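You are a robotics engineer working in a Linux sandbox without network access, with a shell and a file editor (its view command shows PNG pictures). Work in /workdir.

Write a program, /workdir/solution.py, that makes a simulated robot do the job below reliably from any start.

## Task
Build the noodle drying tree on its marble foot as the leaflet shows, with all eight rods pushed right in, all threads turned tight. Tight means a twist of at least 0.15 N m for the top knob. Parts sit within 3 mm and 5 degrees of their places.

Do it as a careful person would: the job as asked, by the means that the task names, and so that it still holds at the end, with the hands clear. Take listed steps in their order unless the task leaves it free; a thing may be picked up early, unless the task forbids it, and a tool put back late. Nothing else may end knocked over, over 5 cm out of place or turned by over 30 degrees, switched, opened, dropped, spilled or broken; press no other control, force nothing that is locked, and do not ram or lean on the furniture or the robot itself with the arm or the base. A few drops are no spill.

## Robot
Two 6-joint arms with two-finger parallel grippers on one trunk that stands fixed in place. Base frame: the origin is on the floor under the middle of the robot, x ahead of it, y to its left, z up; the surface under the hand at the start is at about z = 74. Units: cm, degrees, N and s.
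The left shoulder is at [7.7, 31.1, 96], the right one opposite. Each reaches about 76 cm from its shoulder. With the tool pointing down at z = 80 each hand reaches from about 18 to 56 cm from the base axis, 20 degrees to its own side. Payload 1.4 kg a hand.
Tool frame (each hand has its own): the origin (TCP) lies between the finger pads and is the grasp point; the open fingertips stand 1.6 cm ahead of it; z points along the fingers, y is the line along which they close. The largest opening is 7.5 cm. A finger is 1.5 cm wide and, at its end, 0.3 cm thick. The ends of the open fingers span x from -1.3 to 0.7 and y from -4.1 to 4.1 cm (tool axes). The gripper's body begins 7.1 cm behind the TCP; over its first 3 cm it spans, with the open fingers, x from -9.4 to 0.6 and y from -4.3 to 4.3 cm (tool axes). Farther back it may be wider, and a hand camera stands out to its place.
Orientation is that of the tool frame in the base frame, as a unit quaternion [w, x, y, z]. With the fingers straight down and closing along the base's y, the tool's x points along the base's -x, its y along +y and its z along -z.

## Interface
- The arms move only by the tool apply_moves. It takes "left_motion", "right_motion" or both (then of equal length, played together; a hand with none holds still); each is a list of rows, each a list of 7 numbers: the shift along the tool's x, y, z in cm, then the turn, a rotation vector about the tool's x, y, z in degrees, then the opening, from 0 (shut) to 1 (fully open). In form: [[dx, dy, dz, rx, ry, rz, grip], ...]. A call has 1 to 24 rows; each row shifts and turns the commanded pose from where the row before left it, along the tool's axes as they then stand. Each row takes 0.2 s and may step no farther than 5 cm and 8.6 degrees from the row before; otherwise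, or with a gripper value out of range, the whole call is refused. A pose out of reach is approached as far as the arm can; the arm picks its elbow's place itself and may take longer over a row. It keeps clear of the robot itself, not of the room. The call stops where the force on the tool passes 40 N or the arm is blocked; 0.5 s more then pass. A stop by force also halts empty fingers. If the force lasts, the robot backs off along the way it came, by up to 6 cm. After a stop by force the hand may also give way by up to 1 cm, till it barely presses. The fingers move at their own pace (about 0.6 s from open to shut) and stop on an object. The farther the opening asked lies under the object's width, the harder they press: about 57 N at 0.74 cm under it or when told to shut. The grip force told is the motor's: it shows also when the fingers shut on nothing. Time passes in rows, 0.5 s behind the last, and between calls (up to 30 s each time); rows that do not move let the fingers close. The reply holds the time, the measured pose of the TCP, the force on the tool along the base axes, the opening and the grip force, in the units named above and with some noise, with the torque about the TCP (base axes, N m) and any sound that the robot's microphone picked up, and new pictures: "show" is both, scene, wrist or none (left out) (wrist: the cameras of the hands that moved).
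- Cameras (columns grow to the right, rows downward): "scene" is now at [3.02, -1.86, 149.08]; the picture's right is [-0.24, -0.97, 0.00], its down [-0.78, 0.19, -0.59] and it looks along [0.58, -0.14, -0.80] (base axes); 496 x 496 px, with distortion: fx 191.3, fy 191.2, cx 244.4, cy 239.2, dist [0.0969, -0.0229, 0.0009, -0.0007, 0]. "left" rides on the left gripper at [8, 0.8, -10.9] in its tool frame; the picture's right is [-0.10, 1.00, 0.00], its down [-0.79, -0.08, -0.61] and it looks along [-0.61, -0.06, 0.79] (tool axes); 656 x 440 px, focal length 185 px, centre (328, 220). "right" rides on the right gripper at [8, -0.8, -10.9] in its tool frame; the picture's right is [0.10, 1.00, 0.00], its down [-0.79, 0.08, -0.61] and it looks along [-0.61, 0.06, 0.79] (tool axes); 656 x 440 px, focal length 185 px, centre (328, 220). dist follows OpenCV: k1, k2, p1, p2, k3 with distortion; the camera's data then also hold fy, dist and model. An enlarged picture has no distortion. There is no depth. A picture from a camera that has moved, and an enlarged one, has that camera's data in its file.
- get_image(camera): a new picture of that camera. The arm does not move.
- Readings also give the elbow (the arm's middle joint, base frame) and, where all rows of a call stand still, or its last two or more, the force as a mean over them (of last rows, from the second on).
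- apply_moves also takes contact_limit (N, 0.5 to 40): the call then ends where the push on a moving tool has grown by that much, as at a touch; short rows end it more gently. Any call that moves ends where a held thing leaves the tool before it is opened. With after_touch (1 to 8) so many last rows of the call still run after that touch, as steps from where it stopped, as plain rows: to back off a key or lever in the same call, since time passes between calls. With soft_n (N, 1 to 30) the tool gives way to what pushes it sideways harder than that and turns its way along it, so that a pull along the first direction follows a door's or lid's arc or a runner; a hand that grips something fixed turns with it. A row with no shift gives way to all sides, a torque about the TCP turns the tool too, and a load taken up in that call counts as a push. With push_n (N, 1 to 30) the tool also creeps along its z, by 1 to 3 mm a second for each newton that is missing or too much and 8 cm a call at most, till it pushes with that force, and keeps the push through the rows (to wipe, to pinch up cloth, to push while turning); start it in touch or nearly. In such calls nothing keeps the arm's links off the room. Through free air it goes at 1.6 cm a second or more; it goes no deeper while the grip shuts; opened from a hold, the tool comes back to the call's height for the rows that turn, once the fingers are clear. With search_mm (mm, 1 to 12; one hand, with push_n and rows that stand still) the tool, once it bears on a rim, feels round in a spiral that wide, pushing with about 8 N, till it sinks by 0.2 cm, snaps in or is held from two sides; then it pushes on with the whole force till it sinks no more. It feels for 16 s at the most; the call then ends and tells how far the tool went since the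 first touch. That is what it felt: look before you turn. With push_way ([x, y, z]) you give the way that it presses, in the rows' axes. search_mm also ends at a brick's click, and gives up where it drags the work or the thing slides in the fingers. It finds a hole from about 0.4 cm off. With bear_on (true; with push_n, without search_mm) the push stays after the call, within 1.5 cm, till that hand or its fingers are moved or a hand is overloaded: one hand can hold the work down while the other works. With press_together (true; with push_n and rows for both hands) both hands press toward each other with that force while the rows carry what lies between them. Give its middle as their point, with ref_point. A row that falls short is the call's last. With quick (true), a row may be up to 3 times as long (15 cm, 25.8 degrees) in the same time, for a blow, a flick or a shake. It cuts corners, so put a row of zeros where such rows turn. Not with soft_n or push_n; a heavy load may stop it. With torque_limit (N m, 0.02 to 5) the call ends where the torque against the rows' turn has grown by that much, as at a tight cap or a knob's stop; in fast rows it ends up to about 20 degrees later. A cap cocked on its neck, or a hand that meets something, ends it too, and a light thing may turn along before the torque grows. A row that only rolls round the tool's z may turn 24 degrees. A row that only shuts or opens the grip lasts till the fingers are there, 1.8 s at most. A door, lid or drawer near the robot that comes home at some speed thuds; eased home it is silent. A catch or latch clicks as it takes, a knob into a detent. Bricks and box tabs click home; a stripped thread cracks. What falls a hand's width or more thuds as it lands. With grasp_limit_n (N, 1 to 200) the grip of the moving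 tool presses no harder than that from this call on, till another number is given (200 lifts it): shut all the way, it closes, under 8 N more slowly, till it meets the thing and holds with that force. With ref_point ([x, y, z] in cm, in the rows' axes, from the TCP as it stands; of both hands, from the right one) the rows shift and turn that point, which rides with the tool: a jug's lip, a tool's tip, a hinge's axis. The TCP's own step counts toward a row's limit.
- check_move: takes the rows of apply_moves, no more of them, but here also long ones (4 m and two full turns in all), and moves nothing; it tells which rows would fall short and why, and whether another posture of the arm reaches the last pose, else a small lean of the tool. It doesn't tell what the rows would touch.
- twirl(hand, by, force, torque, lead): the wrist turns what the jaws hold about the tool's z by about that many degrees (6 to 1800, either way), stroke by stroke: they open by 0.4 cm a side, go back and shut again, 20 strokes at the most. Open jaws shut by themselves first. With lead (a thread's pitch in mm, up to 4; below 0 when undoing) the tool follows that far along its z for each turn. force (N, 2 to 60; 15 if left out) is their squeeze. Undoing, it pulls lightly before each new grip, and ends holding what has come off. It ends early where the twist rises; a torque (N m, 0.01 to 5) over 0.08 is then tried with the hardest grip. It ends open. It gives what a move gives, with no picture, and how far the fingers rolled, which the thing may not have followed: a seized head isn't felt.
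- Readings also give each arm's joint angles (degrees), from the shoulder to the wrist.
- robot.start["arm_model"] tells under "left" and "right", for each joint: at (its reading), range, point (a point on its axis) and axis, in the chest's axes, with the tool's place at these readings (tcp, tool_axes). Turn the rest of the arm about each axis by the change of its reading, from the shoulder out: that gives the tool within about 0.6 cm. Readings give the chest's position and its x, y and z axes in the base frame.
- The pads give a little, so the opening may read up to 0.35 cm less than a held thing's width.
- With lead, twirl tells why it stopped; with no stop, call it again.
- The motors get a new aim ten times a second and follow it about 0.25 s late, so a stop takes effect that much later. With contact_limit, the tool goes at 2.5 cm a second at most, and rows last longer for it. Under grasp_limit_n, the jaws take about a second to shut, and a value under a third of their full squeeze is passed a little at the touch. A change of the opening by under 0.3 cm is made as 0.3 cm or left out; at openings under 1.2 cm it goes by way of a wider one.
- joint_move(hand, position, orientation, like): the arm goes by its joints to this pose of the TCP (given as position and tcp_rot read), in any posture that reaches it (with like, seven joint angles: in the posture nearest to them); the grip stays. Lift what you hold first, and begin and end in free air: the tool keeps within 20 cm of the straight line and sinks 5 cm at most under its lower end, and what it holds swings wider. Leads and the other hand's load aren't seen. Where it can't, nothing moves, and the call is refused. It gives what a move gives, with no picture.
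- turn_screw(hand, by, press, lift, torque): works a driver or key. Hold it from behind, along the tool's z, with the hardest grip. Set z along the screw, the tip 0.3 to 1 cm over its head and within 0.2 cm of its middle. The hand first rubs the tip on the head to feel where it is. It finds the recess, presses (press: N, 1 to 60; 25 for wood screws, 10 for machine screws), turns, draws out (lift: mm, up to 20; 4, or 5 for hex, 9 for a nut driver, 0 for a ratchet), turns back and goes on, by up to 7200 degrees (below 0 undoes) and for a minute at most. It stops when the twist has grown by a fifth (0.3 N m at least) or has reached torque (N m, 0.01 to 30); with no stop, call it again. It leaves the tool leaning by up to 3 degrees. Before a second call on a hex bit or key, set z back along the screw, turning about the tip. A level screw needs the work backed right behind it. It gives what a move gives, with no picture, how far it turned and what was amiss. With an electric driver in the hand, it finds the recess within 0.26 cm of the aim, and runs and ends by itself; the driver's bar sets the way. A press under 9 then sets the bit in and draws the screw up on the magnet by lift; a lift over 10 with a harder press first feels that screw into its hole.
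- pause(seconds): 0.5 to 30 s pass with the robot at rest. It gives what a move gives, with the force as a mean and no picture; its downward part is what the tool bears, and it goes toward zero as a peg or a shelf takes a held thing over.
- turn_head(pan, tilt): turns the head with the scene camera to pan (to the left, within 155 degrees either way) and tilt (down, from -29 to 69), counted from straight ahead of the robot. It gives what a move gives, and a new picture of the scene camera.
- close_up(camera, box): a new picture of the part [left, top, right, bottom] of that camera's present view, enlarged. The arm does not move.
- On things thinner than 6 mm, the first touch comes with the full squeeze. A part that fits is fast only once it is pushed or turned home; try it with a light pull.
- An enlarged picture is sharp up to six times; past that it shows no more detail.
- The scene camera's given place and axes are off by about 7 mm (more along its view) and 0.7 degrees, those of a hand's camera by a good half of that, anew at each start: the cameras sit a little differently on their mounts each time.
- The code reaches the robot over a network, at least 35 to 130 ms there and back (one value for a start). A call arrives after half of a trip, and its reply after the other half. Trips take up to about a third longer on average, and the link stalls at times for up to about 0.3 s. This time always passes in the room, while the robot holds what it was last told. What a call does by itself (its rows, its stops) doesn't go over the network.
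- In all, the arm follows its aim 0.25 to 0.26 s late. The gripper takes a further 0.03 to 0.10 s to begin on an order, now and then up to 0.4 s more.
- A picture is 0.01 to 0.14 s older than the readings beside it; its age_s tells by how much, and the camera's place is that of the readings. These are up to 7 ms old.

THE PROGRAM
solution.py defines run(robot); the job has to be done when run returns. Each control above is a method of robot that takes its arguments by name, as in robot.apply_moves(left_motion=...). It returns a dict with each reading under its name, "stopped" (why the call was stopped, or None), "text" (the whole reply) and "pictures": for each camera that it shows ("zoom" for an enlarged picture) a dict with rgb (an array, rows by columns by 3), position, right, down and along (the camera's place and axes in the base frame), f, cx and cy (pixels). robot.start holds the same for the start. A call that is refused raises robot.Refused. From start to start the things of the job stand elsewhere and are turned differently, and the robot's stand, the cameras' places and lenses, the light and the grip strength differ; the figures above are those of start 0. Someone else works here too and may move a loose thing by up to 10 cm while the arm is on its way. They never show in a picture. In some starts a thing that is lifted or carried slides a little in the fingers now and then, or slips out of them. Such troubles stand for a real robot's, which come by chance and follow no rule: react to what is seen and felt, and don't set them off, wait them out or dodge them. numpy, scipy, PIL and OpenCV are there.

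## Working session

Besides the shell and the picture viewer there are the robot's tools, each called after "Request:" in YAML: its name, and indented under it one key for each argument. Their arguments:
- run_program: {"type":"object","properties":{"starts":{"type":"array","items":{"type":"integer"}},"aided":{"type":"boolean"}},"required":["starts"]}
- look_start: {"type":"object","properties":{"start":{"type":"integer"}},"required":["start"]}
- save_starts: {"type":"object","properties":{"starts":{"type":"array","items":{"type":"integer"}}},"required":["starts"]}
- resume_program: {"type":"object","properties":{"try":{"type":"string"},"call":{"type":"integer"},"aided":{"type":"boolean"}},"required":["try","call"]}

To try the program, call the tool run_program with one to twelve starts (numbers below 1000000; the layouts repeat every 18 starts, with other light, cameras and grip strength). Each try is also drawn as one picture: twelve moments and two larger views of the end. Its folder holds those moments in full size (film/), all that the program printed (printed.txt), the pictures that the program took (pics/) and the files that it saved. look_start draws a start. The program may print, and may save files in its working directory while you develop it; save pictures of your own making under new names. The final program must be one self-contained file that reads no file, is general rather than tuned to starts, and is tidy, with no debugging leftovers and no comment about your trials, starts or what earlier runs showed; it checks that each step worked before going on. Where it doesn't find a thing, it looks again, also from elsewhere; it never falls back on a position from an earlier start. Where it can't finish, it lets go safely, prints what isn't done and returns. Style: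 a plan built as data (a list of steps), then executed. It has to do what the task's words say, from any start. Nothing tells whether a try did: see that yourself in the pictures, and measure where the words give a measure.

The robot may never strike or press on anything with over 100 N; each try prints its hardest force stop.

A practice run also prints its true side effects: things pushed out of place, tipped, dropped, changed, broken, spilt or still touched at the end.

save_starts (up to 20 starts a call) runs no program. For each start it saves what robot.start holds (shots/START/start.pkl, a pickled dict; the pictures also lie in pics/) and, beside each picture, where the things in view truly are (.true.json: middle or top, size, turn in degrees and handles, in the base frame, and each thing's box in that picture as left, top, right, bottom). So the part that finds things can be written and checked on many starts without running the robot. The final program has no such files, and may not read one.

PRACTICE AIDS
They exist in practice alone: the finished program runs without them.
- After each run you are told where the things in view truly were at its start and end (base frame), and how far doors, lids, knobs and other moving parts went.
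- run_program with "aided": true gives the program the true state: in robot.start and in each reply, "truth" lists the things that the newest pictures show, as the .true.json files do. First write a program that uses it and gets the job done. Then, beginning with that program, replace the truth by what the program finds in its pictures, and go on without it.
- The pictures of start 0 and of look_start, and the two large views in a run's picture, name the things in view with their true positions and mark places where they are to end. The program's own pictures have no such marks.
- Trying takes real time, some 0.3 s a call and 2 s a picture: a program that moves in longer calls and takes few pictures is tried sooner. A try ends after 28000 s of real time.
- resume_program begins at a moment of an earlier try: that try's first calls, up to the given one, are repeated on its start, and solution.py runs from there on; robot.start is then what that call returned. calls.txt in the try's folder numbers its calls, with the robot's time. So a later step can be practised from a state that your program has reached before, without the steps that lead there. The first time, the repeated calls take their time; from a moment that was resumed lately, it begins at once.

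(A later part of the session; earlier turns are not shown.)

```bash
cd /workdir; cat src/h_cell.py src/i_watch.py src/i_xfind.py src/j_hold.py
```

```text
# ---------------------------------------------------------------- the robot and its cameras

SHARP_ZOOM = 6


def stated_camera(picture):
    return frame(picture['position'], picture['along'], np.array(picture['right'], float))


class Cell:
    """The robot together with what it knows of the things around it."""

    def __init__(self, robot):
        self.robot, self.belief = robot, Belief()
        self.arms = {hand: Arm(self, hand) for hand in SIDE}
        self.found, self.unsure, self.furniture, self.table = [], set(), TRUNK, None
        self.lenses = {name + ' camera': picture for name, picture in robot.start['pictures'].items()}
        self.belief.head = stated_camera(self.lenses['scene camera'])
        for arm in self.arms.values():
            arm.read(robot.start)

    def call(self, control, **arguments):
        reply = getattr(self.robot, control)(**arguments)
        if 'left_position' in reply:
            for arm in self.arms.values():
                arm.read(reply)
        return reply

    def other(self, arm):
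        return next(a for a in self.arms.values() if a is not arm)

    def enter(self, name, T, cov):
        if name not in self.found:
            self.found.append(name)
        self.belief.put(name, T, cov)

    def forget(self, name):
        self.found = [other for other in self.found if other != name]

    def knows(self, name):
        return name is None or name in SIDE or (name in self.found and self.knows(self.belief.parents[name]))

    @property
    def things(self):
        return [name for name in self.found if self.knows(name)]

    def room(self, arm=None, ignore=()):
        """All that an arm may run into; without an arm, all that stands on the table."""
        names = [name for name in self.things if name not in ignore and self.belief.parents[name] not in SIDE]
        points = [apply(self.belief[name], part_points(kind_of(name))) for name in names]
        if arm:
            points.append(self.other(arm).body().points(self.other(arm).joints))
        slabs = [(self.belief[name] @ top, halves) for name in names for top, halves in shape_of(name).slabs]
        return Room(np.vstack([self.furniture, *points]), slabs)

    def screens(self, camera, skip=()):
        """What may hide a thing from a camera, and by how much to widen it."""
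        screens = [(shape_of(name), self.belief[name], -0.3 if 'board' in name else 0.08)
                   for name in self.things if name not in skip]
        for arm in self.arms.values():
            if arm.hand not in skip:
                screens.append((gripper_shape(round(arm.gap, 1)), arm.tool, 0.12 if arm.camera == camera else 0.4))
        return screens + [(PLATE, np.eye(4), 0.2)]

    def pixels(self, camera, points):
        """Where points show in a camera's plain picture, and that picture's size."""
        lens = self.lenses[camera]
        view, (k1, k2) = View(lens, self.belief[camera]), lens.get('dist', (0, 0))[:2]
        pixels = view.project(points) - view.centre
        r2 = np.minimum(((pixels / view.f) ** 2).sum(axis=1, keepdims=True), 2.5)
        return view.centre + pixels * (1 + k1 * r2 + k2 * r2 ** 2), view.size

    def zoom(self, camera, low, high):
        box = [int(round(v)) for v in (*low, *high)]
        picture = self.call('close_up', camera=camera.split()[0], box=box)['pictures']['zoom']
        return View(picture, self.belief[camera], camera)

    def snap(self, camera, points, margin=1.0):
        """An enlarged picture that takes in these points and a margin around them."""
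        pixels, size = self.pixels(camera, points)
        border = margin * self.lenses[camera]['f'] / cdist(points, [self.belief[camera][:3, 3]]).min()
        low, high = np.clip([pixels.min(axis=0) - border, pixels.max(axis=0) + border], 0, size)
        half = size * np.clip(((high - low) / size).max(), 1 / SHARP_ZOOM, 1) / 2
        middle = np.clip((low + high) / 2, half, size - half)
        return self.zoom(camera, middle - half, middle + half)

    def prepare(self, view, name):
        """Bring a picture's camera, and what may hide a thing in it, up to date."""
        view.camera, view.screens = self.belief[view.name] @ view.bend, self.screens(view.name, [name])

    def measure(self, view, name, near=None, least=0.4):
        """Fit a thing in a picture just taken and, if it is there, take that in.

        near is a pose with its doubt to start from, where the belief is too vague for that.
        """
        prior, cov = near or (self.belief[name], 2 * self.belief.doubt(name, view.name) + doubt(0.02, 0.1))
        self.prepare(view, name)
        fit = locate(view, shape_of(name), prior, cov)
        self.note(view, name, fit, prior)
        if fit.support < least or fit.count < 12:
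            return False
        noise = self.sight_noise(view, name, fit.pose)
        self.belief.relate(name, view.name, unbiased(fit, prior, cov).pose, fit.information, noise)
        return True

    @staticmethod
    def sight_noise(view, name, T):
        """What a fit can be off by because the drawn shape is not quite the real one."""
        seen = apply(T, view.visible(shape_of(name), T)[0])
        middle, size = seen.mean(axis=0), norm(np.ptp(seen, axis=0))
        sight = middle - view.camera[:3, 3]
        carry = lever(T[:3, 3] - middle)
        noise = doubt((0.012, 0.012, 0.012 + 0.04 * norm(sight) / size), 0.05 + 1.2 / size, frame(middle, sight))
        return carry @ noise @ carry.T

    def look(self, camera, *names, points=None, margin=1.5):
        """Take one picture of some things, or of these points of them; tell which were there."""
        if points is None:
            points = np.vstack([apply(self.belief[name], shape_of(name).corners()) for name in names])
        view = self.snap(camera, points, margin)
        return [name for name in names if self.measure(view, name)]

    def calibrate_hand(self, arm):
        """Find how a hand's camera sits on its mount from where the open fingers show."""
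        tips = np.array([(0.6, y, z) for y in (-5.5, 5.5) for z in (-3.5, 1.6)])
        view, tool = self.snap(arm.camera, apply(arm.tool, tips)), arm.tool
        cov = self.belief.doubt(arm.hand, arm.camera)
        fit = locate(view, gripper_shape(round(arm.gap, 1)), tool, cov)
        if fit.support > 0.6:
            noise = doubt((0.04, 0.01, 0.06), 0.3, tool)
            self.belief.relate(arm.hand, arm.camera, unbiased(fit, tool, cov).pose, fit.information, noise)
        return fit.support > 0.6

    def note_search(self, plan, sharp, name, mark, T):
        pass

    def note(self, view, name, fit, prior):
        pass
# ---------------------------------------------------------------- looking with a free hand

def rest_pose(hand):
    bearing = 65 * SIDE[hand]
    return aimed(arm_base(hand) + level(bearing) * 29 + 2 * Z, bearing, 15)


def rest(arm):
    if norm(offset(rest_pose(arm.hand), arm.tool)[:3]) > 3:
        arm.travel(rest_pose(arm.hand))


def vantages(arm, point, distances):
    """Tool poses from which the hand's camera has the point in view, clear of the fingers."""
    camera, bearing = mount(arm.hand)[:3, 3], heading(point - arm_base(arm.hand))
    for distance, pitch, swing, aside in itertools.product(
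            distances, range(0, 91, 15), range(-75, 76, 15), (0, -28, 28)):
        ahead = camera + distance * rot(X * aside) @ rot(Y * -14) @ Z
        yield aimed(point, bearing + swing, pitch) @ pose(-ahead)


def watch(cell, arm, points, dislike, skip=(), distances=(24, 31), stay=0.3):
    """Bring a free hand to where its camera sees the points; dislike prices a line of sight."""
    middle, screens = points.mean(axis=0), cell.screens(None, [*skip, arm.hand])
    body, room, choices = arm.body(), cell.room(arm), []
    for k, T in enumerate([arm.tool, *vantages(arm, middle, distances)]):
        if arm.spare(T) > 3:
            eye = View(cell.lenses[arm.camera], T @ cell.belief.values[arm.camera])
            if eye.inside(eye.project(points), 25).all():
                sight = middle - eye.camera[:3, 3]
                cost = dislike(unit(sight)) + norm(sight) / 25 + 2.5 * np.exp(-(arm.spare(T) - 2) / 7)
                choices.append((cost - stay * (k == 0), k, T, eye.camera[:3, 3]))
    best = (np.inf, None, None)
    for cost, k, T, eye in sorted(choices, key=lambda c: c[:2]):
        if cost < best[0] and body.clearance(joints_for(arm.hand, T), room) > (2.5 if k else 1.5):
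            hidden = np.zeros(len(points), bool)
            for shape, place, grow in screens + [(gripper_shape(round(arm.gap, 1)), T, 0.1)]:
                hidden |= shape.hides(place, points, eye, grow + 0.3)
            best = min(best, (cost + 3 * hidden.mean(), k, T), key=lambda c: c[0])
    if best[1]:
        arm.travel(best[2])
    return best[1] is not None


def across(axis, other):
    """Prices a line of sight that is to run across another and a little against an axis."""
    return lambda sight: 2 * (sight @ unit(other)) ** 2 + 2 * (sight @ axis + 0.25) ** 2


def along(direction):
    return lambda sight: 3 * (1 - sight @ unit(direction))
# ---------------------------------------------------------------- finding things on the table

PARTS = ('stick', 'red hub', 'dark hub', 'knob', 'post', 'spacer')
RODS = tuple(f'rod {k + 1}' for k in range(len(RACK)))
REACHED = np.array([(14, -76), (80, 58)])
LEAST_MARK = {'rod': 0.45, 'post board': 0.45, 'post': 0.5}


def scene_from_above(cell):
    """All of the table that the arms reach, from the scene camera's enlarged pictures."""
    for arm in cell.arms.values():
        rest(arm)
    points = grid(np.arange(14, 72, 2.0), np.arange(-76, 60, 2.0), [TABLE + 1])
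    pixels, size = cell.pixels('scene camera', points)
    pixels, side = pixels[within(pixels, 0, size, 0)], size[0] // SHARP_ZOOM + 1
    tiles = np.unique((pixels - pixels.min(axis=0)) // (side - 9), axis=0)
    lows = np.clip(pixels.min(axis=0) + tiles * (side - 9) - 4, 0, size - side).astype(int)
    return view_from_above([cell.zoom('scene camera', low, low + side) for low in lows], *REACHED)


def take_in(cell, view, name, T):
    """Enter a thing that shows at T in a picture."""
    kind, standing = kind_of(name), name in STANDING
    if standing:
        height = TABLE - shape_of(name).corners()[:, 2].min()
        level_pose = frame((*T[:2, 3], height), Z, T[:3, 0])
        cell.enter(name, level_pose, doubt((5, 5, 0.05), (0.1, 0.1, 20)))
    else:
        cell.enter(name, T, lying_doubt(kind, T, 5, 0.5, tilt_doubt(kind), 20))
    if not cell.measure(view, name, (T, lying_doubt(kind, T, 0.1, 0.4, tilt_doubt(kind) / 2, 1)), 0.2):
        cell.enter(name, T, lying_doubt(kind, T, 0.7, 0.5, tilt_doubt(kind), 4))


def spot(cell, plan, name, allowed=None, sharp=None):
    """Search a view from above for a thing, and enter it if it is there."""
    kind = kind_of(name)
    cell.forget(name)
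    for view in filter(None, (plan, sharp)):
        cell.prepare(view, name)
    for other in set(cell.things) - plan.crossed:
        cross_out(plan, other, cell.belief[other])
        plan.crossed.add(other)
    if allowed is None:
        places = plan.at_level(np.indices(plan.size)[:, ::8, ::8].T, TABLE)
        allowed = cv2.resize(np.uint8(cell.table.distance(places) < 0), plan.size) > 0
    mark, T = search(plan, kind, allowed, cell.room(), sharp)
    cell.note_search(plan, sharp, name, mark, T)
    if mark < LEAST_MARK.get(kind, 0.55):
        return False
    take_in(cell, sharp or plan, name, T @ turn(Z, 180) if kind == 'post board' and T[0, 1] < 0 else T)
    cell.unsure.add(name)
    return True


def note_clutter(cell, plan, top):
    """Big things on the table that are no part of the job are kept clear of as well."""
    rest_of = top & ~plan.tint('green') & ~plan.blanked
    for name in cell.things:
        rest_of &= ~footprint(plan, name, cell.belief[name], 2 * int(SCALE))
    rest_of = cv2.morphologyEx(np.uint8(rest_of), cv2.MORPH_OPEN, np.ones((int(9 * SCALE),) * 2))
    rest_of = cv2.dilate(rest_of, np.ones((int(5 * SCALE),) * 2)) > 0
    stride = int(2 * SCALE)
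    places = plan.at_level(np.argwhere(rest_of[::stride, ::stride])[:, ::-1] * stride, TABLE)
    cell.furniture = np.vstack([TRUNK, places + 2 * Z, places + 5 * Z])
    plan.blank(rest_of)


def survey(cell):
    """Find the table, the foot, the boards, the leaflet and the parts with the scene camera."""
    plan = scene_from_above(cell)
    top = table_top(plan)
    if top.mean() < 0.2:
        raise Trouble('the table was not found')
    rim = plan.at_level(cv2.convexHull(np.argwhere(top[::4, ::4])[:, ::-1].astype(np.int32))[:, 0] * 4, TABLE)
    rim = np.vstack([rim, rim[rim[:, 0] < REACHED[0, 0] + 9] - 5 * X])
    cell.table = Convex(np.vstack([rim - 50 * Z, rim + 50 * Z]))
    for name in STANDING:
        spot(cell, plan, name, top)
    note_clutter(cell, plan, top)
    for name, slot in zip(RODS, RACK if cell.knows('rod board') else ()):
        cell.prepare(plan, name)
        _, mark, T = sighting(plan, 'rod', cell.belief['rod board'] @ slot)
        if mark > 0.33:
            take_in(cell, plan, name, frame(T[:3, 3], T[:3, 2], Z))
    for name in PARTS:
        spot(cell, plan, name)


def scan(cell, name, middle, radius):
    """Search the table around a place with a hand's camera."""
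    points = middle + grid((-radius, radius), (-radius, radius), [0])
    for arm in sorted(cell.arms.values(), key=lambda a: norm(arm_base(a.hand) - middle)):
        if not arm.held:
            rest(cell.other(arm))
            if watch(cell, arm, np.vstack([points, [middle] * 4]), along(-Z), skip=[name], stay=0):
                view = cell.snap(arm.camera, points)
                plan = view_from_above([view], middle[:2] - radius - 4, middle[:2] + radius + 4)
                return spot(cell, plan, name, sharp=view)
    return False


def inspect(cell, name):
    """Look closely at how a thing lies; tell whether it is there."""
    shape = shape_of(name)
    radius = np.linalg.norm(shape.corners() - shape.middle, axis=1).max()
    if scan(cell, name, apply(cell.belief[name], shape.middle), 0.8 * radius + 3):
        cell.unsure.discard(name)
        return True
    cell.forget(name)
    return False


def find(cell, name):
    """Make sure of where a thing is; if need be, look for it all over the table with the hands."""
    if cell.knows(name) and (name not in cell.unsure or inspect(cell, name)):
        return
    if spot(cell, scene_from_above(cell), name) and inspect(cell, name):
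        return
    last = cell.belief[name][:3, 3] if name in cell.belief.values else np.array([15, -30, TABLE])
    places = grid((22, 40, 58), np.arange(-54, 55, 18), [TABLE + 1])
    for place in sorted(places, key=lambda p: norm(p - last)):
        if scan(cell, name, place, 13) and inspect(cell, name):
            return
    raise Missing(f'the {name} was not found')


def calibrate(cell, arm):
    """Learn the errors of an arm and its camera by looking at the foot from three sides."""
    rest(cell.other(arm))
    cell.calibrate_hand(arm)
    bearing, seen = heading(cell.belief['foot'][:3, 3] - arm_base(arm.hand)), []
    for swing, dip in ((0, 75), (45, 45), (-45, 45)):
        corners = apply(cell.belief['foot'], shape_of('foot').corners())
        watch(cell, arm, corners, along(rot(Z * (bearing + swing)) @ rot(Y * dip) @ X), skip=['foot'], stay=0)
        seen += cell.look(arm.camera, 'foot')
    if len(seen) < 2:
        raise Lost('foot', 'the foot is not where it was')
    cell.unsure.discard('foot')
# ---------------------------------------------------------------- ways to hold a part

@dataclass
class Holding:
    """How a kind of part may be held: lean from its axis, height on it, depth short of the TCP."""
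    width: float
    leans: tuple
    heights: tuple
    depths: tuple
    turns: int = 4
    length: float = 0.0    # given where either end may be up

    def twins(self, flips=True):
        """The moves that leave the part looking the same."""
        twins = [turn(Z, 360 * k / self.turns) for k in range(self.turns)]
        if self.length and flips:
            twins += [S @ shift(z=self.length) @ turn(Y, 180) for S in twins]
        return twins


UPRIGHT_LEANS = (35, 25, 15, 45, 55, 65, 80, 95, 110, 125, -70, -90, -110)
LONG_LEANS = (65, 58, 75, 85, 95, 105, 120, -60, -80, -100, -120)
HUB_HOLDING = Holding(6.0, (35, 25, 15, 45, 55, 70, 90), (1.7,), (0.2, 0.6, 1.0), length=HUB_HEIGHT)
HOLDING = {
    'stick': Holding(1.0, LONG_LEANS, (8, 7, 9.5, 11), (0.7, 1.0, 1.3)),
    'post': Holding(2.4, LONG_LEANS, (9, 8, 10.5, 12, 13.5), (0.7, 1.0)),
    'dark hub': HUB_HOLDING, 'red hub': HUB_HOLDING,
    'spacer': Holding(2.6, UPRIGHT_LEANS[:9], (2.0,), (0.2, 0.6, 1.0), length=SPACER_HEIGHT),
    'knob': Holding(3.25, UPRIGHT_LEANS, (2.1,), (0.0, 0.4, 0.8), turns=24),
    'rod': Holding(1.0, (75, 60, 90, 105, 118, -75, -60, -95), (7.5, 6, 9.5), (0.7, 1.25), 24, ROD_LENGTH),
}
HOVER, RETREAT = 5.0, 3.5


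def gap_for(name):
    return min(OPEN, HOLDING[kind_of(name)].width + 2.0)


@functools.cache
def grasps_of(kind):
    """Tool poses in a part's frame, each with a cost; the first of each list is liked best."""
    holding, grasps = HOLDING[kind], []
    palm = gripper_shape(OPEN).solids[-2:] + CAMERA_SOLIDS
    for lean, height, depth in itertools.product(holding.leans, holding.heights, holding.depths):
        cost = min(abs(lean - holding.leans[0]) / 60, 0.9) + abs(height - holding.heights[0]) / 8
        grasp = shift(z=height) @ aimed((0, 0, 0), 0, lean) @ shift(z=-depth)
        if min(solid.distance(apply(inv(grasp), part_points(kind))).min() for solid in palm) > 0.3:
            grasps.append((cost + abs(depth - holding.depths[0]) / 2, grasp))
    return grasps


class Reach:
    """What the ways of handling one part cost one arm, with the other arm out of the way."""

    def __init__(self, cell, arm, name):
        self.arm, self.name, self.holding = arm, name, HOLDING[kind_of(name)]
        self.body, self.room = Body(arm.hand, gap_for(name), fingers=2.5), cell.room(ignore=[name])

    def cheapest(self, choices, limit=np.inf):
        """Of (cost, tool poses, label) choices, the one that costs least, as (cost, label)."""
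        priced = []
        for cost, poses, label in choices:
            spare = self.arm.spare(poses[0])
            spare = min(spare, *map(self.arm.spare, poses[1:])) if spare > 2 else spare
            if spare > 2:
                priced.append((cost + 2.5 * np.exp(-(spare - 2) / 7), poses, label))
        best = (limit, None)
        for cost, poses, label in sorted(priced, key=lambda c: c[0]):
            if cost < best[0]:
                clearance = self.body.clearances([joints_for(self.arm.hand, T) for T in poses], self.room).min()
                cost += 2.5 * np.exp(-(clearance - 0.5) / 0.7) if clearance > 0.5 else np.inf
                best = (cost, label) if cost < best[0] else best
        return best if best[1] is not None else (np.inf, None)

    def taking(self, place, grasp, limit=np.inf):
        """The best twin for taking the part at a place, or setting it down there, with a grasp."""
        poses = [(place @ S @ grasp, S) for S in self.holding.twins()]
        return self.cheapest([(2 * abs(T[2, 1]), [T, shift(z=HOVER) @ T], S) for T, S in poses
                              if T[2, 2] < 0.1 and abs(T[2, 1]) < 0.45], limit)

    def fitting(self, seat, stroke, grasp):
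        """The best twin for fitting the part so held into its seat, and for drawing the hand back."""
        lifted = seat @ shift(z=stroke + 2.5)
        return self.cheapest([(0.0, [lifted @ S @ grasp, seat @ S @ grasp, seat @ S @ grasp @ shift(z=-RETREAT)], S)
                              for S in self.holding.twins(flips=False)])

    def grasps(self, price):
        """The grasps for which a price is finite, with that added to their cost."""
        priced = [(cost + price(grasp)[0], grasp) for cost, grasp in grasps_of(kind_of(self.name))]
        return sorted((g for g in priced if np.isfinite(g[0])), key=lambda g: g[0])

    def choose(self, place, grasps):
        """Of some priced grasps, the one that best suits a place as well."""
        best = Choice(np.inf)
        for cost, grasp in grasps:
            taking, twin = self.taking(place, grasp, best.cost - cost) if cost < best.cost else (np.inf, None)
            if twin is not None:
                best = Choice(cost + taking, self.arm, self.name, place @ twin, grasp)
        return best


@dataclass(order=True)
class Choice:
    """An arm, the pose of a part on the table and the grasp with which it is held there."""
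    cost: float
    arm: Arm = field(default=None, compare=False)
    name: str = field(default=None, compare=False)
    place: np.ndarray = field(default=None, compare=False)
    grasp: np.ndarray = field(default=None, compare=False)


def free_places(cell, name, near):
    """Poses in which a part may be set down, well clear of all else; those near a point come first."""
    kind, room = kind_of(name), cell.room(ignore=[name])
    shape, things = SHAPES[kind], KDTree(room.points[:, :2])
    upright = [] if kind in ('stick', 'post', 'rod') else [(0, way) for way in ((0,) if kind == 'knob' else (0, 30, 60))]
    lying = [] if 'hub' in kind else [(78 if kind == 'knob' else 90, way) for way in range(0, 360, 45)]
    spots, kept = grid(np.arange(24, 57, 2.0), np.arange(-50, 51, 2.0), [TABLE]), []
    levels = [(TABLE, None)] + [(top[2, 3], k) for k, (top, halves) in enumerate(room.slabs) if min(halves) > 10]
    for spot_at, (height, board) in itertools.product(sorted(spots, key=lambda p: norm(p - near)), levels):
        if len(kept) < 10 and all(norm(spot_at - other) > 7 for other in kept):
            for tilt, way in upright + lying:
                T = pose(spot_at, rot(Z * way) @ rot(Y * tilt)) @ pose(-shape.middle)
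                T = shift(z=height - apply(T, shape.corners())[:, 2].min()) @ T
                points = apply(T, shape.corners())
                beside = [(np.abs(apply(inv(top), points)[:, :2]) - halves).max(axis=1) for top, halves in room.slabs]
                beside = [-d if k == board else d for k, d in enumerate(beside)] + [-cell.table.distance(points) - 5]
                if np.min(beside) > 1.5 and things.query(apply(T, part_points(kind))[:, :2])[0].min() > 3.5:
                    kept += [spot_at] * (not kept or kept[-1] is not spot_at)
                    yield T
```

```bash
cd /workdir; cat src/k_skills.py src/l_fit.py src/m_screw.py src/n_steps.py
```

```text
# ---------------------------------------------------------------- taking parts and setting them down

def rename_axes(belief, name, T):
    """Describe a symmetric part by T, another of its equal frames."""
    slot, before = belief.slots[name], belief.values[name]
    belief.values[name] = before @ inv(belief[name]) @ T
    change = np.eye(len(belief.cov))
    change[slot, slot] = lever(belief.values[name][:3, 3] - before[:3, 3])
    belief.cov = change @ belief.cov @ change.T


def close_on(arm, name, squeeze=200):
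    """Shut the fingers, and make sure that they hold the part."""
    arm.set_gap(0, grasp_limit_n=squeeze)
    width = HOLDING[kind_of(name)].width
    if not width - 0.5 < arm.gap < width + 0.25:
        arm.set_gap(gap_for(name))
        arm.glide(arm.tool @ shift(z=-RETREAT))
        raise Lost(name, f'the fingers missed the {name}')


def grip_part(arm, name):
    """Shut the fingers on a part; the pads centre it and square it to themselves."""
    close_on(arm, name)
    belief, arm.held = arm.belief, name
    belief.attach(name, arm.hand)
    belief.loosen(name, doubt((0.08, 0.3, 0.08), (3, 1, 3), arm.tool))
    grip = arm.grip
    along_part = -grip[:3, 3] @ grip[:3, 2]
    axis = grip[:3, 2] * (1, 0, 1)
    side = grip[:3, 0] if HOLDING[kind_of(name)].turns > 4 else np.cross(Y, axis) * np.sign(grip[1, 1])
    squared = frame(apply(grip, (0, 0, along_part)) * (1, 0, 1), axis, side) @ shift(z=-along_part)
    carry = lever(arm.tool[:3, 3] - belief[name][:3, 3])
    information = carry.T @ firmness((np.inf, 0.02, np.inf), (0.3, np.inf, 0.3), arm.tool) @ carry
    belief.relate(name, arm.hand, arm.tool @ squared, information)


def take(cell, choice):
    """Pick a part up in the chosen way."""
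    belief, arm, name, grasp = cell.belief, choice.arm, choice.name, choice.grasp
    rename_axes(belief, name, choice.place)
    rest(cell.other(arm))
    arm.opening = gap_for(name) / OPEN
    for go, height in ((arm.travel, HOVER), (arm.glide, 2.0)):
        go(shift(z=height) @ belief[name] @ grasp)
        if not cell.look(arm.camera, name):
            raise Lost(name, f'the {name} is not where it was')
    arm.settle(shift(z=2.0) @ belief[name] @ grasp, within=0.15)
    arm.glide(belief[name] @ grasp, step=1.0)
    grip_part(arm, name)
    arm.glide(shift(z=HOVER) @ arm.tool)


def set_down(cell, arm, place):
    """Put the held part on the table at a pose."""
    rest(cell.other(arm))
    arm.travel(shift(z=HOVER) @ place @ inv(arm.grip))
    arm.glide(shift(z=0.6) @ place @ inv(arm.grip))
    arm.glide(shift(z=-0.15) @ place @ inv(arm.grip), step=0.15)
    name = arm.release(None)
    arm.set_gap(gap_for(name))
    arm.glide(shift(z=HOVER) @ arm.tool)
    cell.unsure.add(name)


def put_away(cell, arm):
    """Set the held part down wherever that is easiest."""
    reach, places = Reach(cell, arm, arm.held), free_places(cell, arm.held, arm.tool[:3, 3])
    best = min((reach.choose(place, [(0, inv(arm.grip))]) for place in places), default=Choice(np.inf))
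    if best.arm is None:
        raise Trouble(f'there is no place to set the {arm.held} down')
    set_down(cell, arm, best.place)


def relay(cell, name, fit_grasps):
    """Move a part to where, and turn it so that, it can be taken with one of these grasps."""
    reaches = [Reach(cell, arm, name) for arm in cell.arms.values()]
    here, best = cell.belief[name], (np.inf, None)
    take_grasps = [reach.grasps(functools.partial(reach.taking, here)) for reach in reaches]
    for place in free_places(cell, name, here[:3, 3]):
        first = min(reach.choose(place, grasps) for reach, grasps in zip(reaches, take_grasps))
        if first.cost < best[0]:
            second = min(reach.choose(place, fit_grasps[reach.arm]) for reach in reaches)
            best = min(best, (first.cost + second.cost, first), key=lambda b: b[0])
        if best[0] < 4:
            break
    if best[1] is None:
        raise Missing(f'the {name} lies where it cannot be taken')
    first = best[1]
    take(cell, Reach(cell, first.arm, name).choose(here, [(0, first.grasp)]))
    set_down(cell, first.arm, first.place)


def loose_parts(cell, kind):
    """The parts of a kind that may be taken next, made sure of; one that has strayed comes first."""
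    names = [name for name in PARTS + RODS if kind_of(name) == kind and not cell.belief.parents.get(name)]
    for name in names:
        if cell.knows(name) and name in cell.unsure and inspect(cell, name):
            return [name]
    if not any(map(cell.knows, names)):
        find(cell, names[0])
    return list(filter(cell.knows, names))


def pick_up(cell, kind, seat, stroke):
    """Get a part into a hand so that it can be fitted; gives that arm."""
    for _ in range(3):
        names, fit_grasps, best = loose_parts(cell, kind), {}, Choice(np.inf)
        for arm in cell.arms.values():
            reach = Reach(cell, arm, names[0])
            fit_grasps[arm] = reach.grasps(functools.partial(reach.fitting, seat(), stroke))
            for name in names:
                choice = Reach(cell, arm, name).choose(cell.belief[name], fit_grasps[arm])
                choice.cost += 0.02 * (len(names) > 1) * (80 - norm(cell.belief[name][:3, 3] - arm_base('right')))
                best = min(best, choice)
        if best.arm:
            take(cell, best)
            return best.arm
        relay(cell, names[0], fit_grasps)
    raise Trouble(f'the {kind} could not be taken so that it fits')
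# ---------------------------------------------------------------- fitting a held part

class Fitting:
    """A held part on its way into its seat. Heights count back along the seat's z axis."""

    def __init__(self, cell, arm, step, seat):
        self.cell, self.arm, self.belief, self.step = cell, arm, cell.belief, step
        self.name, self.helper, self.place = arm.held, cell.other(arm), seat
        twin = self.choose_twin()
        if twin is None:
            put_away(cell, arm)
            raise Trouble(f'the {self.name} was held so that it could not be fitted')
        self.place = seat @ twin

    def choose_twin(self):
        return Reach(self.cell, self.arm, self.name).fitting(self.seat, self.step.stroke, inv(self.arm.grip))[1]

    @property
    def seat(self):
        return self.belief[self.step.base] @ self.place

    @property
    def tip(self):
        return self.arm.grip[:3, 3]

    def at(self, height, wiggle=np.eye(4)):
        return self.seat @ shift(z=height) @ wiggle @ inv(self.arm.grip)

    def height(self):
        return float((inv(self.seat) @ self.belief[self.name])[2, 3])

    def mouth(self, *heights):
        return apply(self.seat, [(0, 0, self.step.stroke + height) for height in heights])

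    def look(self, camera, close=False):
        """Look at the seat's mouth and the part, or only its tip; tell which of the two were there."""
        points = self.mouth(-0.7, 1.5)
        if not close:
            points = np.vstack([points, apply(self.belief[self.name], shape_of(self.name).corners())])
        return set(self.cell.look(camera, self.step.base, self.name, points=points, margin=self.step.margin))

    def allow_play(self):
        """The post has play in the foot, and so has what is on it."""
        if self.step.base != 'foot':
            self.belief.loosen('post', doubt(0.02, (0.25, 0.25, 0.7)))

    def allow_slide(self, cm, degrees):
        self.belief.loosen(self.name, doubt((cm, 0.01, cm), (0.1, degrees, 0.1), self.arm.tool))

    def bring_helper(self):
        axis, mouth = self.seat[:3, 2], self.mouth(0, 0.7, 1.4, 2.5)
        sight = np.cross(np.cross(axis, mouth[0] - self.belief[self.arm.camera][:3, 3]), axis)
        watch(self.cell, self.helper, mouth, across(axis, sight), skip=[self.name, self.step.base])

    def line_up(self):
        """Bring the part just before the mouth, seen from both hands."""
        arm, stroke, both = self.arm, self.step.stroke, {self.name, self.step.base}
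        self.allow_play()
        self.allow_slide(0.25, 2.5)
        seen = self.look(arm.camera)
        if self.name not in seen:
            self.allow_slide(0.8, 9)
            seen |= self.look(arm.camera)
        if seen == both:
            arm.glide(self.at(stroke + 1.0))
        self.bring_helper()
        seen |= self.look(self.helper.camera)
        if self.step.base not in seen:
            raise Lost('foot', f'the {self.step.base} is not where it was')
        if self.name not in seen:
            put_away(self.cell, arm)
            raise Trouble(f'the {self.name} shifted in the fingers')
        arm.settle(self.at(stroke + 0.5), self.tip, within=0.15)
        for camera in (arm.camera, self.helper.camera):
            self.look(camera, close=True)

    def push(self, poses, force):
        self.arm.move(*poses, load=-force * self.seat[:3, 2], point=self.tip)

    def circle(self, height, radius, twist, turns=2):
        angles = np.arange(6 * turns + 1) * 60
        sizes = np.r_[np.linspace(0.6, 1, len(angles) - 1), 0]
        return [self.at(height, pose(level(a) * radius * s, rot(Z * twist * s * np.sin(np.radians(a / 2)))))
                for a, s in zip(angles, sizes)]

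    def enter(self):
        """Lead the part in by its chamfer; tell whether it went in."""
        stroke, goal = self.step.stroke, self.step.stroke - self.step.lead
        self.arm.settle(self.at(stroke + 0.3), self.tip, within=0.1)
        self.push([self.at(h) for h in np.arange(stroke, goal - 0.5, -0.2)], 0.5)
        for share, radius in ((0.3, 0.2), (0.6, 0.35)):
            if self.height() > goal:
                self.push(self.circle(self.height() - 0.4, radius, 2), share * self.step.force)
        return self.height() < goal

    def slide_home(self):
        """Push on, harder where it sticks, till the part stands under the full force."""
        force = 1.0
        for _ in range(30):
            before = self.height()
            stride = float(np.clip(before - 0.2, 0.4, 1.8))
            poses = [self.at(before - d) for d in np.linspace(0, stride, 5)[1:]]
            if force > 3 and before > 0.3:
                poses += self.circle(before - stride, 0.15, 1.5, turns=1)
            self.push(poses, force)
            if before - self.height() > 0.4 * stride + 0.1 and self.height() > -1:
                force = max(1.0, force - 2)
            elif force < self.step.force:
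                force = min(self.step.force, force + 3)
            else:
                break
        self.arm.move(self.at(max(self.height(), -self.step.give)))
        return self.height() < 0.45

    def back_out(self):
        self.arm.glide(self.at(self.step.stroke + 2.0), step=0.8)

    def let_go(self):
        self.arm.release(self.step.base)
        self.arm.set_gap(gap_for(self.name))
        self.arm.glide(self.arm.tool @ shift(z=-RETREAT))

    def check(self, expected=0.0):
        """Look at the part where it was let go; gives its height over the seat."""
        belief = self.belief
        belief.put(self.name, self.place @ shift(z=expected), doubt((0.06, 0.06, 0.35), (1, 1, 1.5), self.place),
                   self.step.base)
        self.allow_play()
        seen = self.look(self.arm.camera) | self.look(self.helper.camera)
        if self.name not in seen:
            corners = apply(belief[self.name], shape_of(self.name).corners())
            watch(self.cell, self.helper, corners, along(corners[0] - arm_base(self.helper.hand)), [self.name], stay=0)
            if self.name not in self.look(self.helper.camera):
                belief.attach(self.name, None)
                raise Lost(self.name, f'the {self.name} did not stay in its place')
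        return self.height()

    def insert(self):
        """Bring the part to its seat and into it."""
        self.arm.travel(self.at(self.step.stroke + 2.5))
        for _ in range(4):
            self.line_up()
            if self.enter() and self.slide_home():
                return
            self.back_out()
        put_away(self.cell, self.arm)
        raise Trouble(f'the {self.name} would not go in')

    def run(self):
        self.insert()
        grasp = inv(self.arm.grip)
        for _ in range(3):
            self.let_go()
            if self.check() < self.step.leeway:
                return
            self.arm.settle(self.belief[self.name] @ grasp @ shift(z=-RETREAT), within=0.15)
            self.arm.glide(self.belief[self.name] @ grasp)
            grip_part(self.arm, self.name)
            self.slide_home()
        self.let_go()
        raise Missing(f'the {self.name} does not go right home')
# ---------------------------------------------------------------- screwing the knob on

PITCH, THREAD = 0.12, 0.7    # in cm: a turn, and all of the thread
TIGHT = 0.24                 # N m as the motors tell it, their friction included
SQUEEZE, MOST_SQUEEZE = 16, 28


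@dataclass
class Swing:
    """A stroke of an arm about an upright axis: its clockwise degrees, where it starts, the grasp."""
    span: int
    start: int
    arm: Arm
    grasp: np.ndarray


def longest_swing(cell, arm, axis, grasp, heights):
    """The longest stroke that an arm can make with a grasp, at each of these heights."""
    reach, free = Reach(cell, arm, 'knob'), np.ones(72, bool)
    for height in heights:
        poses = [axis @ shift(z=height) @ turn(Z, 5 * k) @ grasp for k in range(72)]
        free &= np.array([arm.spare(T) > 6 for T in poses])
        free &= reach.body.clearances([joints_for(arm.hand, T) for T in poses], reach.room) > 1.0
    best, count = (0, 0), 0
    for k, flag in enumerate(np.r_[free, free]):
        count = count + 1 if flag else 0
        best = max(best, (count, k))
    return Swing(5 * (best[0] - 1), 5 * best[1], arm, grasp)


class Screwing(Fitting):
    """The knob is set on the stud, and turned stroke by stroke till the fingers slip on it.

    The squeeze is chosen so that they slip at a twist which is tight but harms no thread.
    """

    def choose_twin(self):
        swing = longest_swing(self.cell, self.arm, self.seat, inv(self.arm.grip), (THREAD, self.step.stroke + 2.5))
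        self.span = max(swing.span, 0)
        return turn(Z, swing.start) if self.span else super().choose_twin()

    def slide_home(self):
        """Start the thread under a light push."""
        close_on(self.arm, self.name, SQUEEZE)
        self.push([self.at(THREAD, turn(Z, -a)) for a in np.linspace(0, self.span, 2 + self.span // 7)], 2)
        return self.height() < THREAD + 0.2

    def sweep(self, swing, height, begin, end):
        """Turn the hand about the stud, from one share of a stroke to another."""
        angles = swing.start - swing.span * np.linspace(begin, end, 2 + int(abs(end - begin) * swing.span / 7.2))
        swing.arm.move(*(self.seat @ shift(z=height) @ turn(Z, a) @ swing.grasp for a in angles))

    def twist(self, arm):
        """The twist with which the knob holds against the hand."""
        self.cell.call('pause', seconds=0.5)
        return float((arm.torque + np.cross(arm.tool[:3, 3] - self.seat[:3, 3], arm.force) / 100)[2])

    def tighten(self, height):
        """Stroke on till the twist is there; tell whether it is."""
        cell, grasps = self.cell, [shift(z=2.1) @ aimed((0, 0, 0), 0, lean) for lean in (50, 40, 60, 70)]
        swing = max((longest_swing(cell, arm, self.seat, grasp, (0, THREAD)) for grasp in grasps
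                     for arm in (self.arm, self.helper)), key=lambda s: s.span + 15 * (s.arm is self.arm))
        arm, squeeze = swing.arm, SQUEEZE
        self.arm, self.helper = arm, cell.other(arm)
        rest(self.helper)
        arm.opening = gap_for(self.name) / OPEN
        midway = turn(Z, swing.start - swing.span / 2) @ swing.grasp
        arm.travel(self.seat @ shift(z=height) @ midway @ shift(z=-RETREAT))
        self.look(arm.camera)
        arm.glide(self.seat @ shift(z=height) @ midway)
        arm.bias, share, tight = np.zeros(6), 0.5, False
        while not tight and squeeze <= MOST_SQUEEZE:
            self.sweep(swing, max(height, 0), share, 0)
            close_on(arm, self.name, squeeze)
            self.sweep(swing, max(height, 0), 0, 1)
            height, share = height - PITCH * swing.span / 360, 1
            tight = height < 0.3 and self.twist(arm) > TIGHT
            squeeze += 2 * (height < -0.15)
            arm.set_gap(gap_for(self.name) - 0.7)
        self.sweep(swing, 0, 1, 0.5)
        arm.glide(arm.tool @ shift(z=-RETREAT))
        return tight

    def run(self):
        self.insert()
        first = Swing(self.span, 0, self.arm, inv(self.arm.grip))
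        self.arm.move(self.arm.tool)
        self.arm.release(self.step.base)
        self.arm.set_gap(gap_for(self.name))
        self.sweep(first, THREAD, 1, 0.5)
        self.arm.glide(self.arm.tool @ shift(z=-RETREAT))
        height = self.check(THREAD)
        for _ in range(2):
            tight = self.tighten(min(height, THREAD))
            self.bring_helper()
            height = self.check()
            if tight and height < self.step.leeway:
                return
        raise Missing('the knob did not come tight')
# ---------------------------------------------------------------- the plan

@dataclass
class Step:
    """One picture of the leaflet. Lengths are in cm, along the way on which the part goes in."""
    text: str
    part: str
    base: str
    seats: list            # the part's poses in the base's frame
    stroke: float          # from the mouth to the seat
    lead: float            # once this far in, the part has found its way
    margin: float          # what to take into a picture around the mouth
    force: float = 7.0     # N, the firmest push
    give: float = 0.1      # how far the seat gives way to a push
    leeway: float = 0.3    # how far the part may seem to be short of its seat
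    skill: type = Fitting


def onto_post(text, part, height, degrees=0, **more):
    seat = shift(z=SHOULDER + height) @ turn(Z, degrees)
    return Step(text, part, 'post', [seat], POST_LENGTH - SHOULDER - height, **more)


def rods_into(hub, floor):
    seats = [frame(level(90 * k) * floor + Z * HUB_HEIGHT / 2, level(90 * k), Z) for k in range(4)]
    return Step(f'push four rods into the {hub}', 'rod', hub, seats, HUB_RADIUS - floor, 1.3, 3.0,
                force=2.5, give=0.3, leeway=0.18)


PLAN = [
    Step('stand the lifting stick in the foot', 'stick', 'foot', [shift(*STICK_HOLE, -STICK_HOLE_DEPTH)],
         STICK_HOLE_DEPTH, 0.8, 2.0),
    Step('stand the post in the foot', 'post', 'foot', [shift(z=-POST_HOLE_DEPTH)], POST_HOLE_DEPTH, 0.8, 2.6),
    onto_post('slide the dark hub onto the post', 'dark hub', 0, lead=2.0, margin=3.8),
    onto_post('slide the spacer onto the post', 'spacer', HUB_HEIGHT, lead=2.0, margin=2.4),
    onto_post('slide the red hub onto the post', 'red hub', HUB_HEIGHT + SPACER_HEIGHT, 45, lead=2.0, margin=3.8),
    onto_post('screw the knob on tight', 'knob', 2 * HUB_HEIGHT + SPACER_HEIGHT, lead=0.2, margin=2.4,
              force=4.0, leeway=0.2, skill=Screwing),
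    rods_into('dark hub', 0.8),
    rods_into('red hub', 1.13),
]


def persist(cell, action, tries=6):
    """Carry an action out; after a trouble, take stock and try again."""
    for left in reversed(range(tries)):
        try:
            return action()
        except Missing:
            raise
        except Trouble as trouble:
            print(f'Trouble: {trouble}.')
            if not left:
                raise
            if isinstance(trouble, Lost):
                cell.forget(trouble.name)
                spot(cell, scene_from_above(cell), trouble.name)


def get_ready(cell):
    for arm in cell.arms.values():
        arm.glide(shift(z=max(0, 96 - arm.tool[2, 3])) @ arm.tool)
    survey(cell)
    for arm in cell.arms.values():
        persist(cell, lambda: (cell.knows('foot') or find(cell, 'foot'), calibrate(cell, arm)))
    for name in PARTS:
        if not cell.knows(name):
            persist(cell, lambda: find(cell, name))


def fit_one(cell, step, seat):
    find(cell, 'foot')
    arm = next((arm for arm in cell.arms.values() if arm.held), None)
    arm = arm or pick_up(cell, step.part, lambda: cell.belief[step.base] @ seat, step.stroke)
    rest(cell.other(arm))
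    step.skill(cell, arm, step, seat).run()


def carry_out(cell, step):
    """Fill a step's seats, those first that are farthest from the left arm."""
    def distance(seat):
        return norm(apply(cell.belief[step.base] @ seat, 10 * Z) - arm_base('left'))

    for seat in sorted(step.seats, key=distance, reverse=True):
        persist(cell, lambda: fit_one(cell, step, seat))


def stand_clear(cell):
    """Set down whatever is held, and take the hands away."""
    for arm in cell.arms.values():
        try:
            if arm.held:
                put_away(cell, arm)
            rest(arm)
        except (Trouble, cell.robot.Refused) as trouble:
            print(f'The {arm.hand} hand is not clear: {trouble}.')


def run(robot):
    cell, to_do = Cell(robot), list(PLAN)
    try:
        get_ready(cell)
        while to_do:
            carry_out(cell, to_do[0])
            print(f'Done: {to_do.pop(0).text}.')
    except (Trouble, robot.Refused) as trouble:
        print(f'Stopped: {trouble}.')
    stand_clear(cell)
    for step in to_do:
        print(f'Not done: {step.text}.')
```

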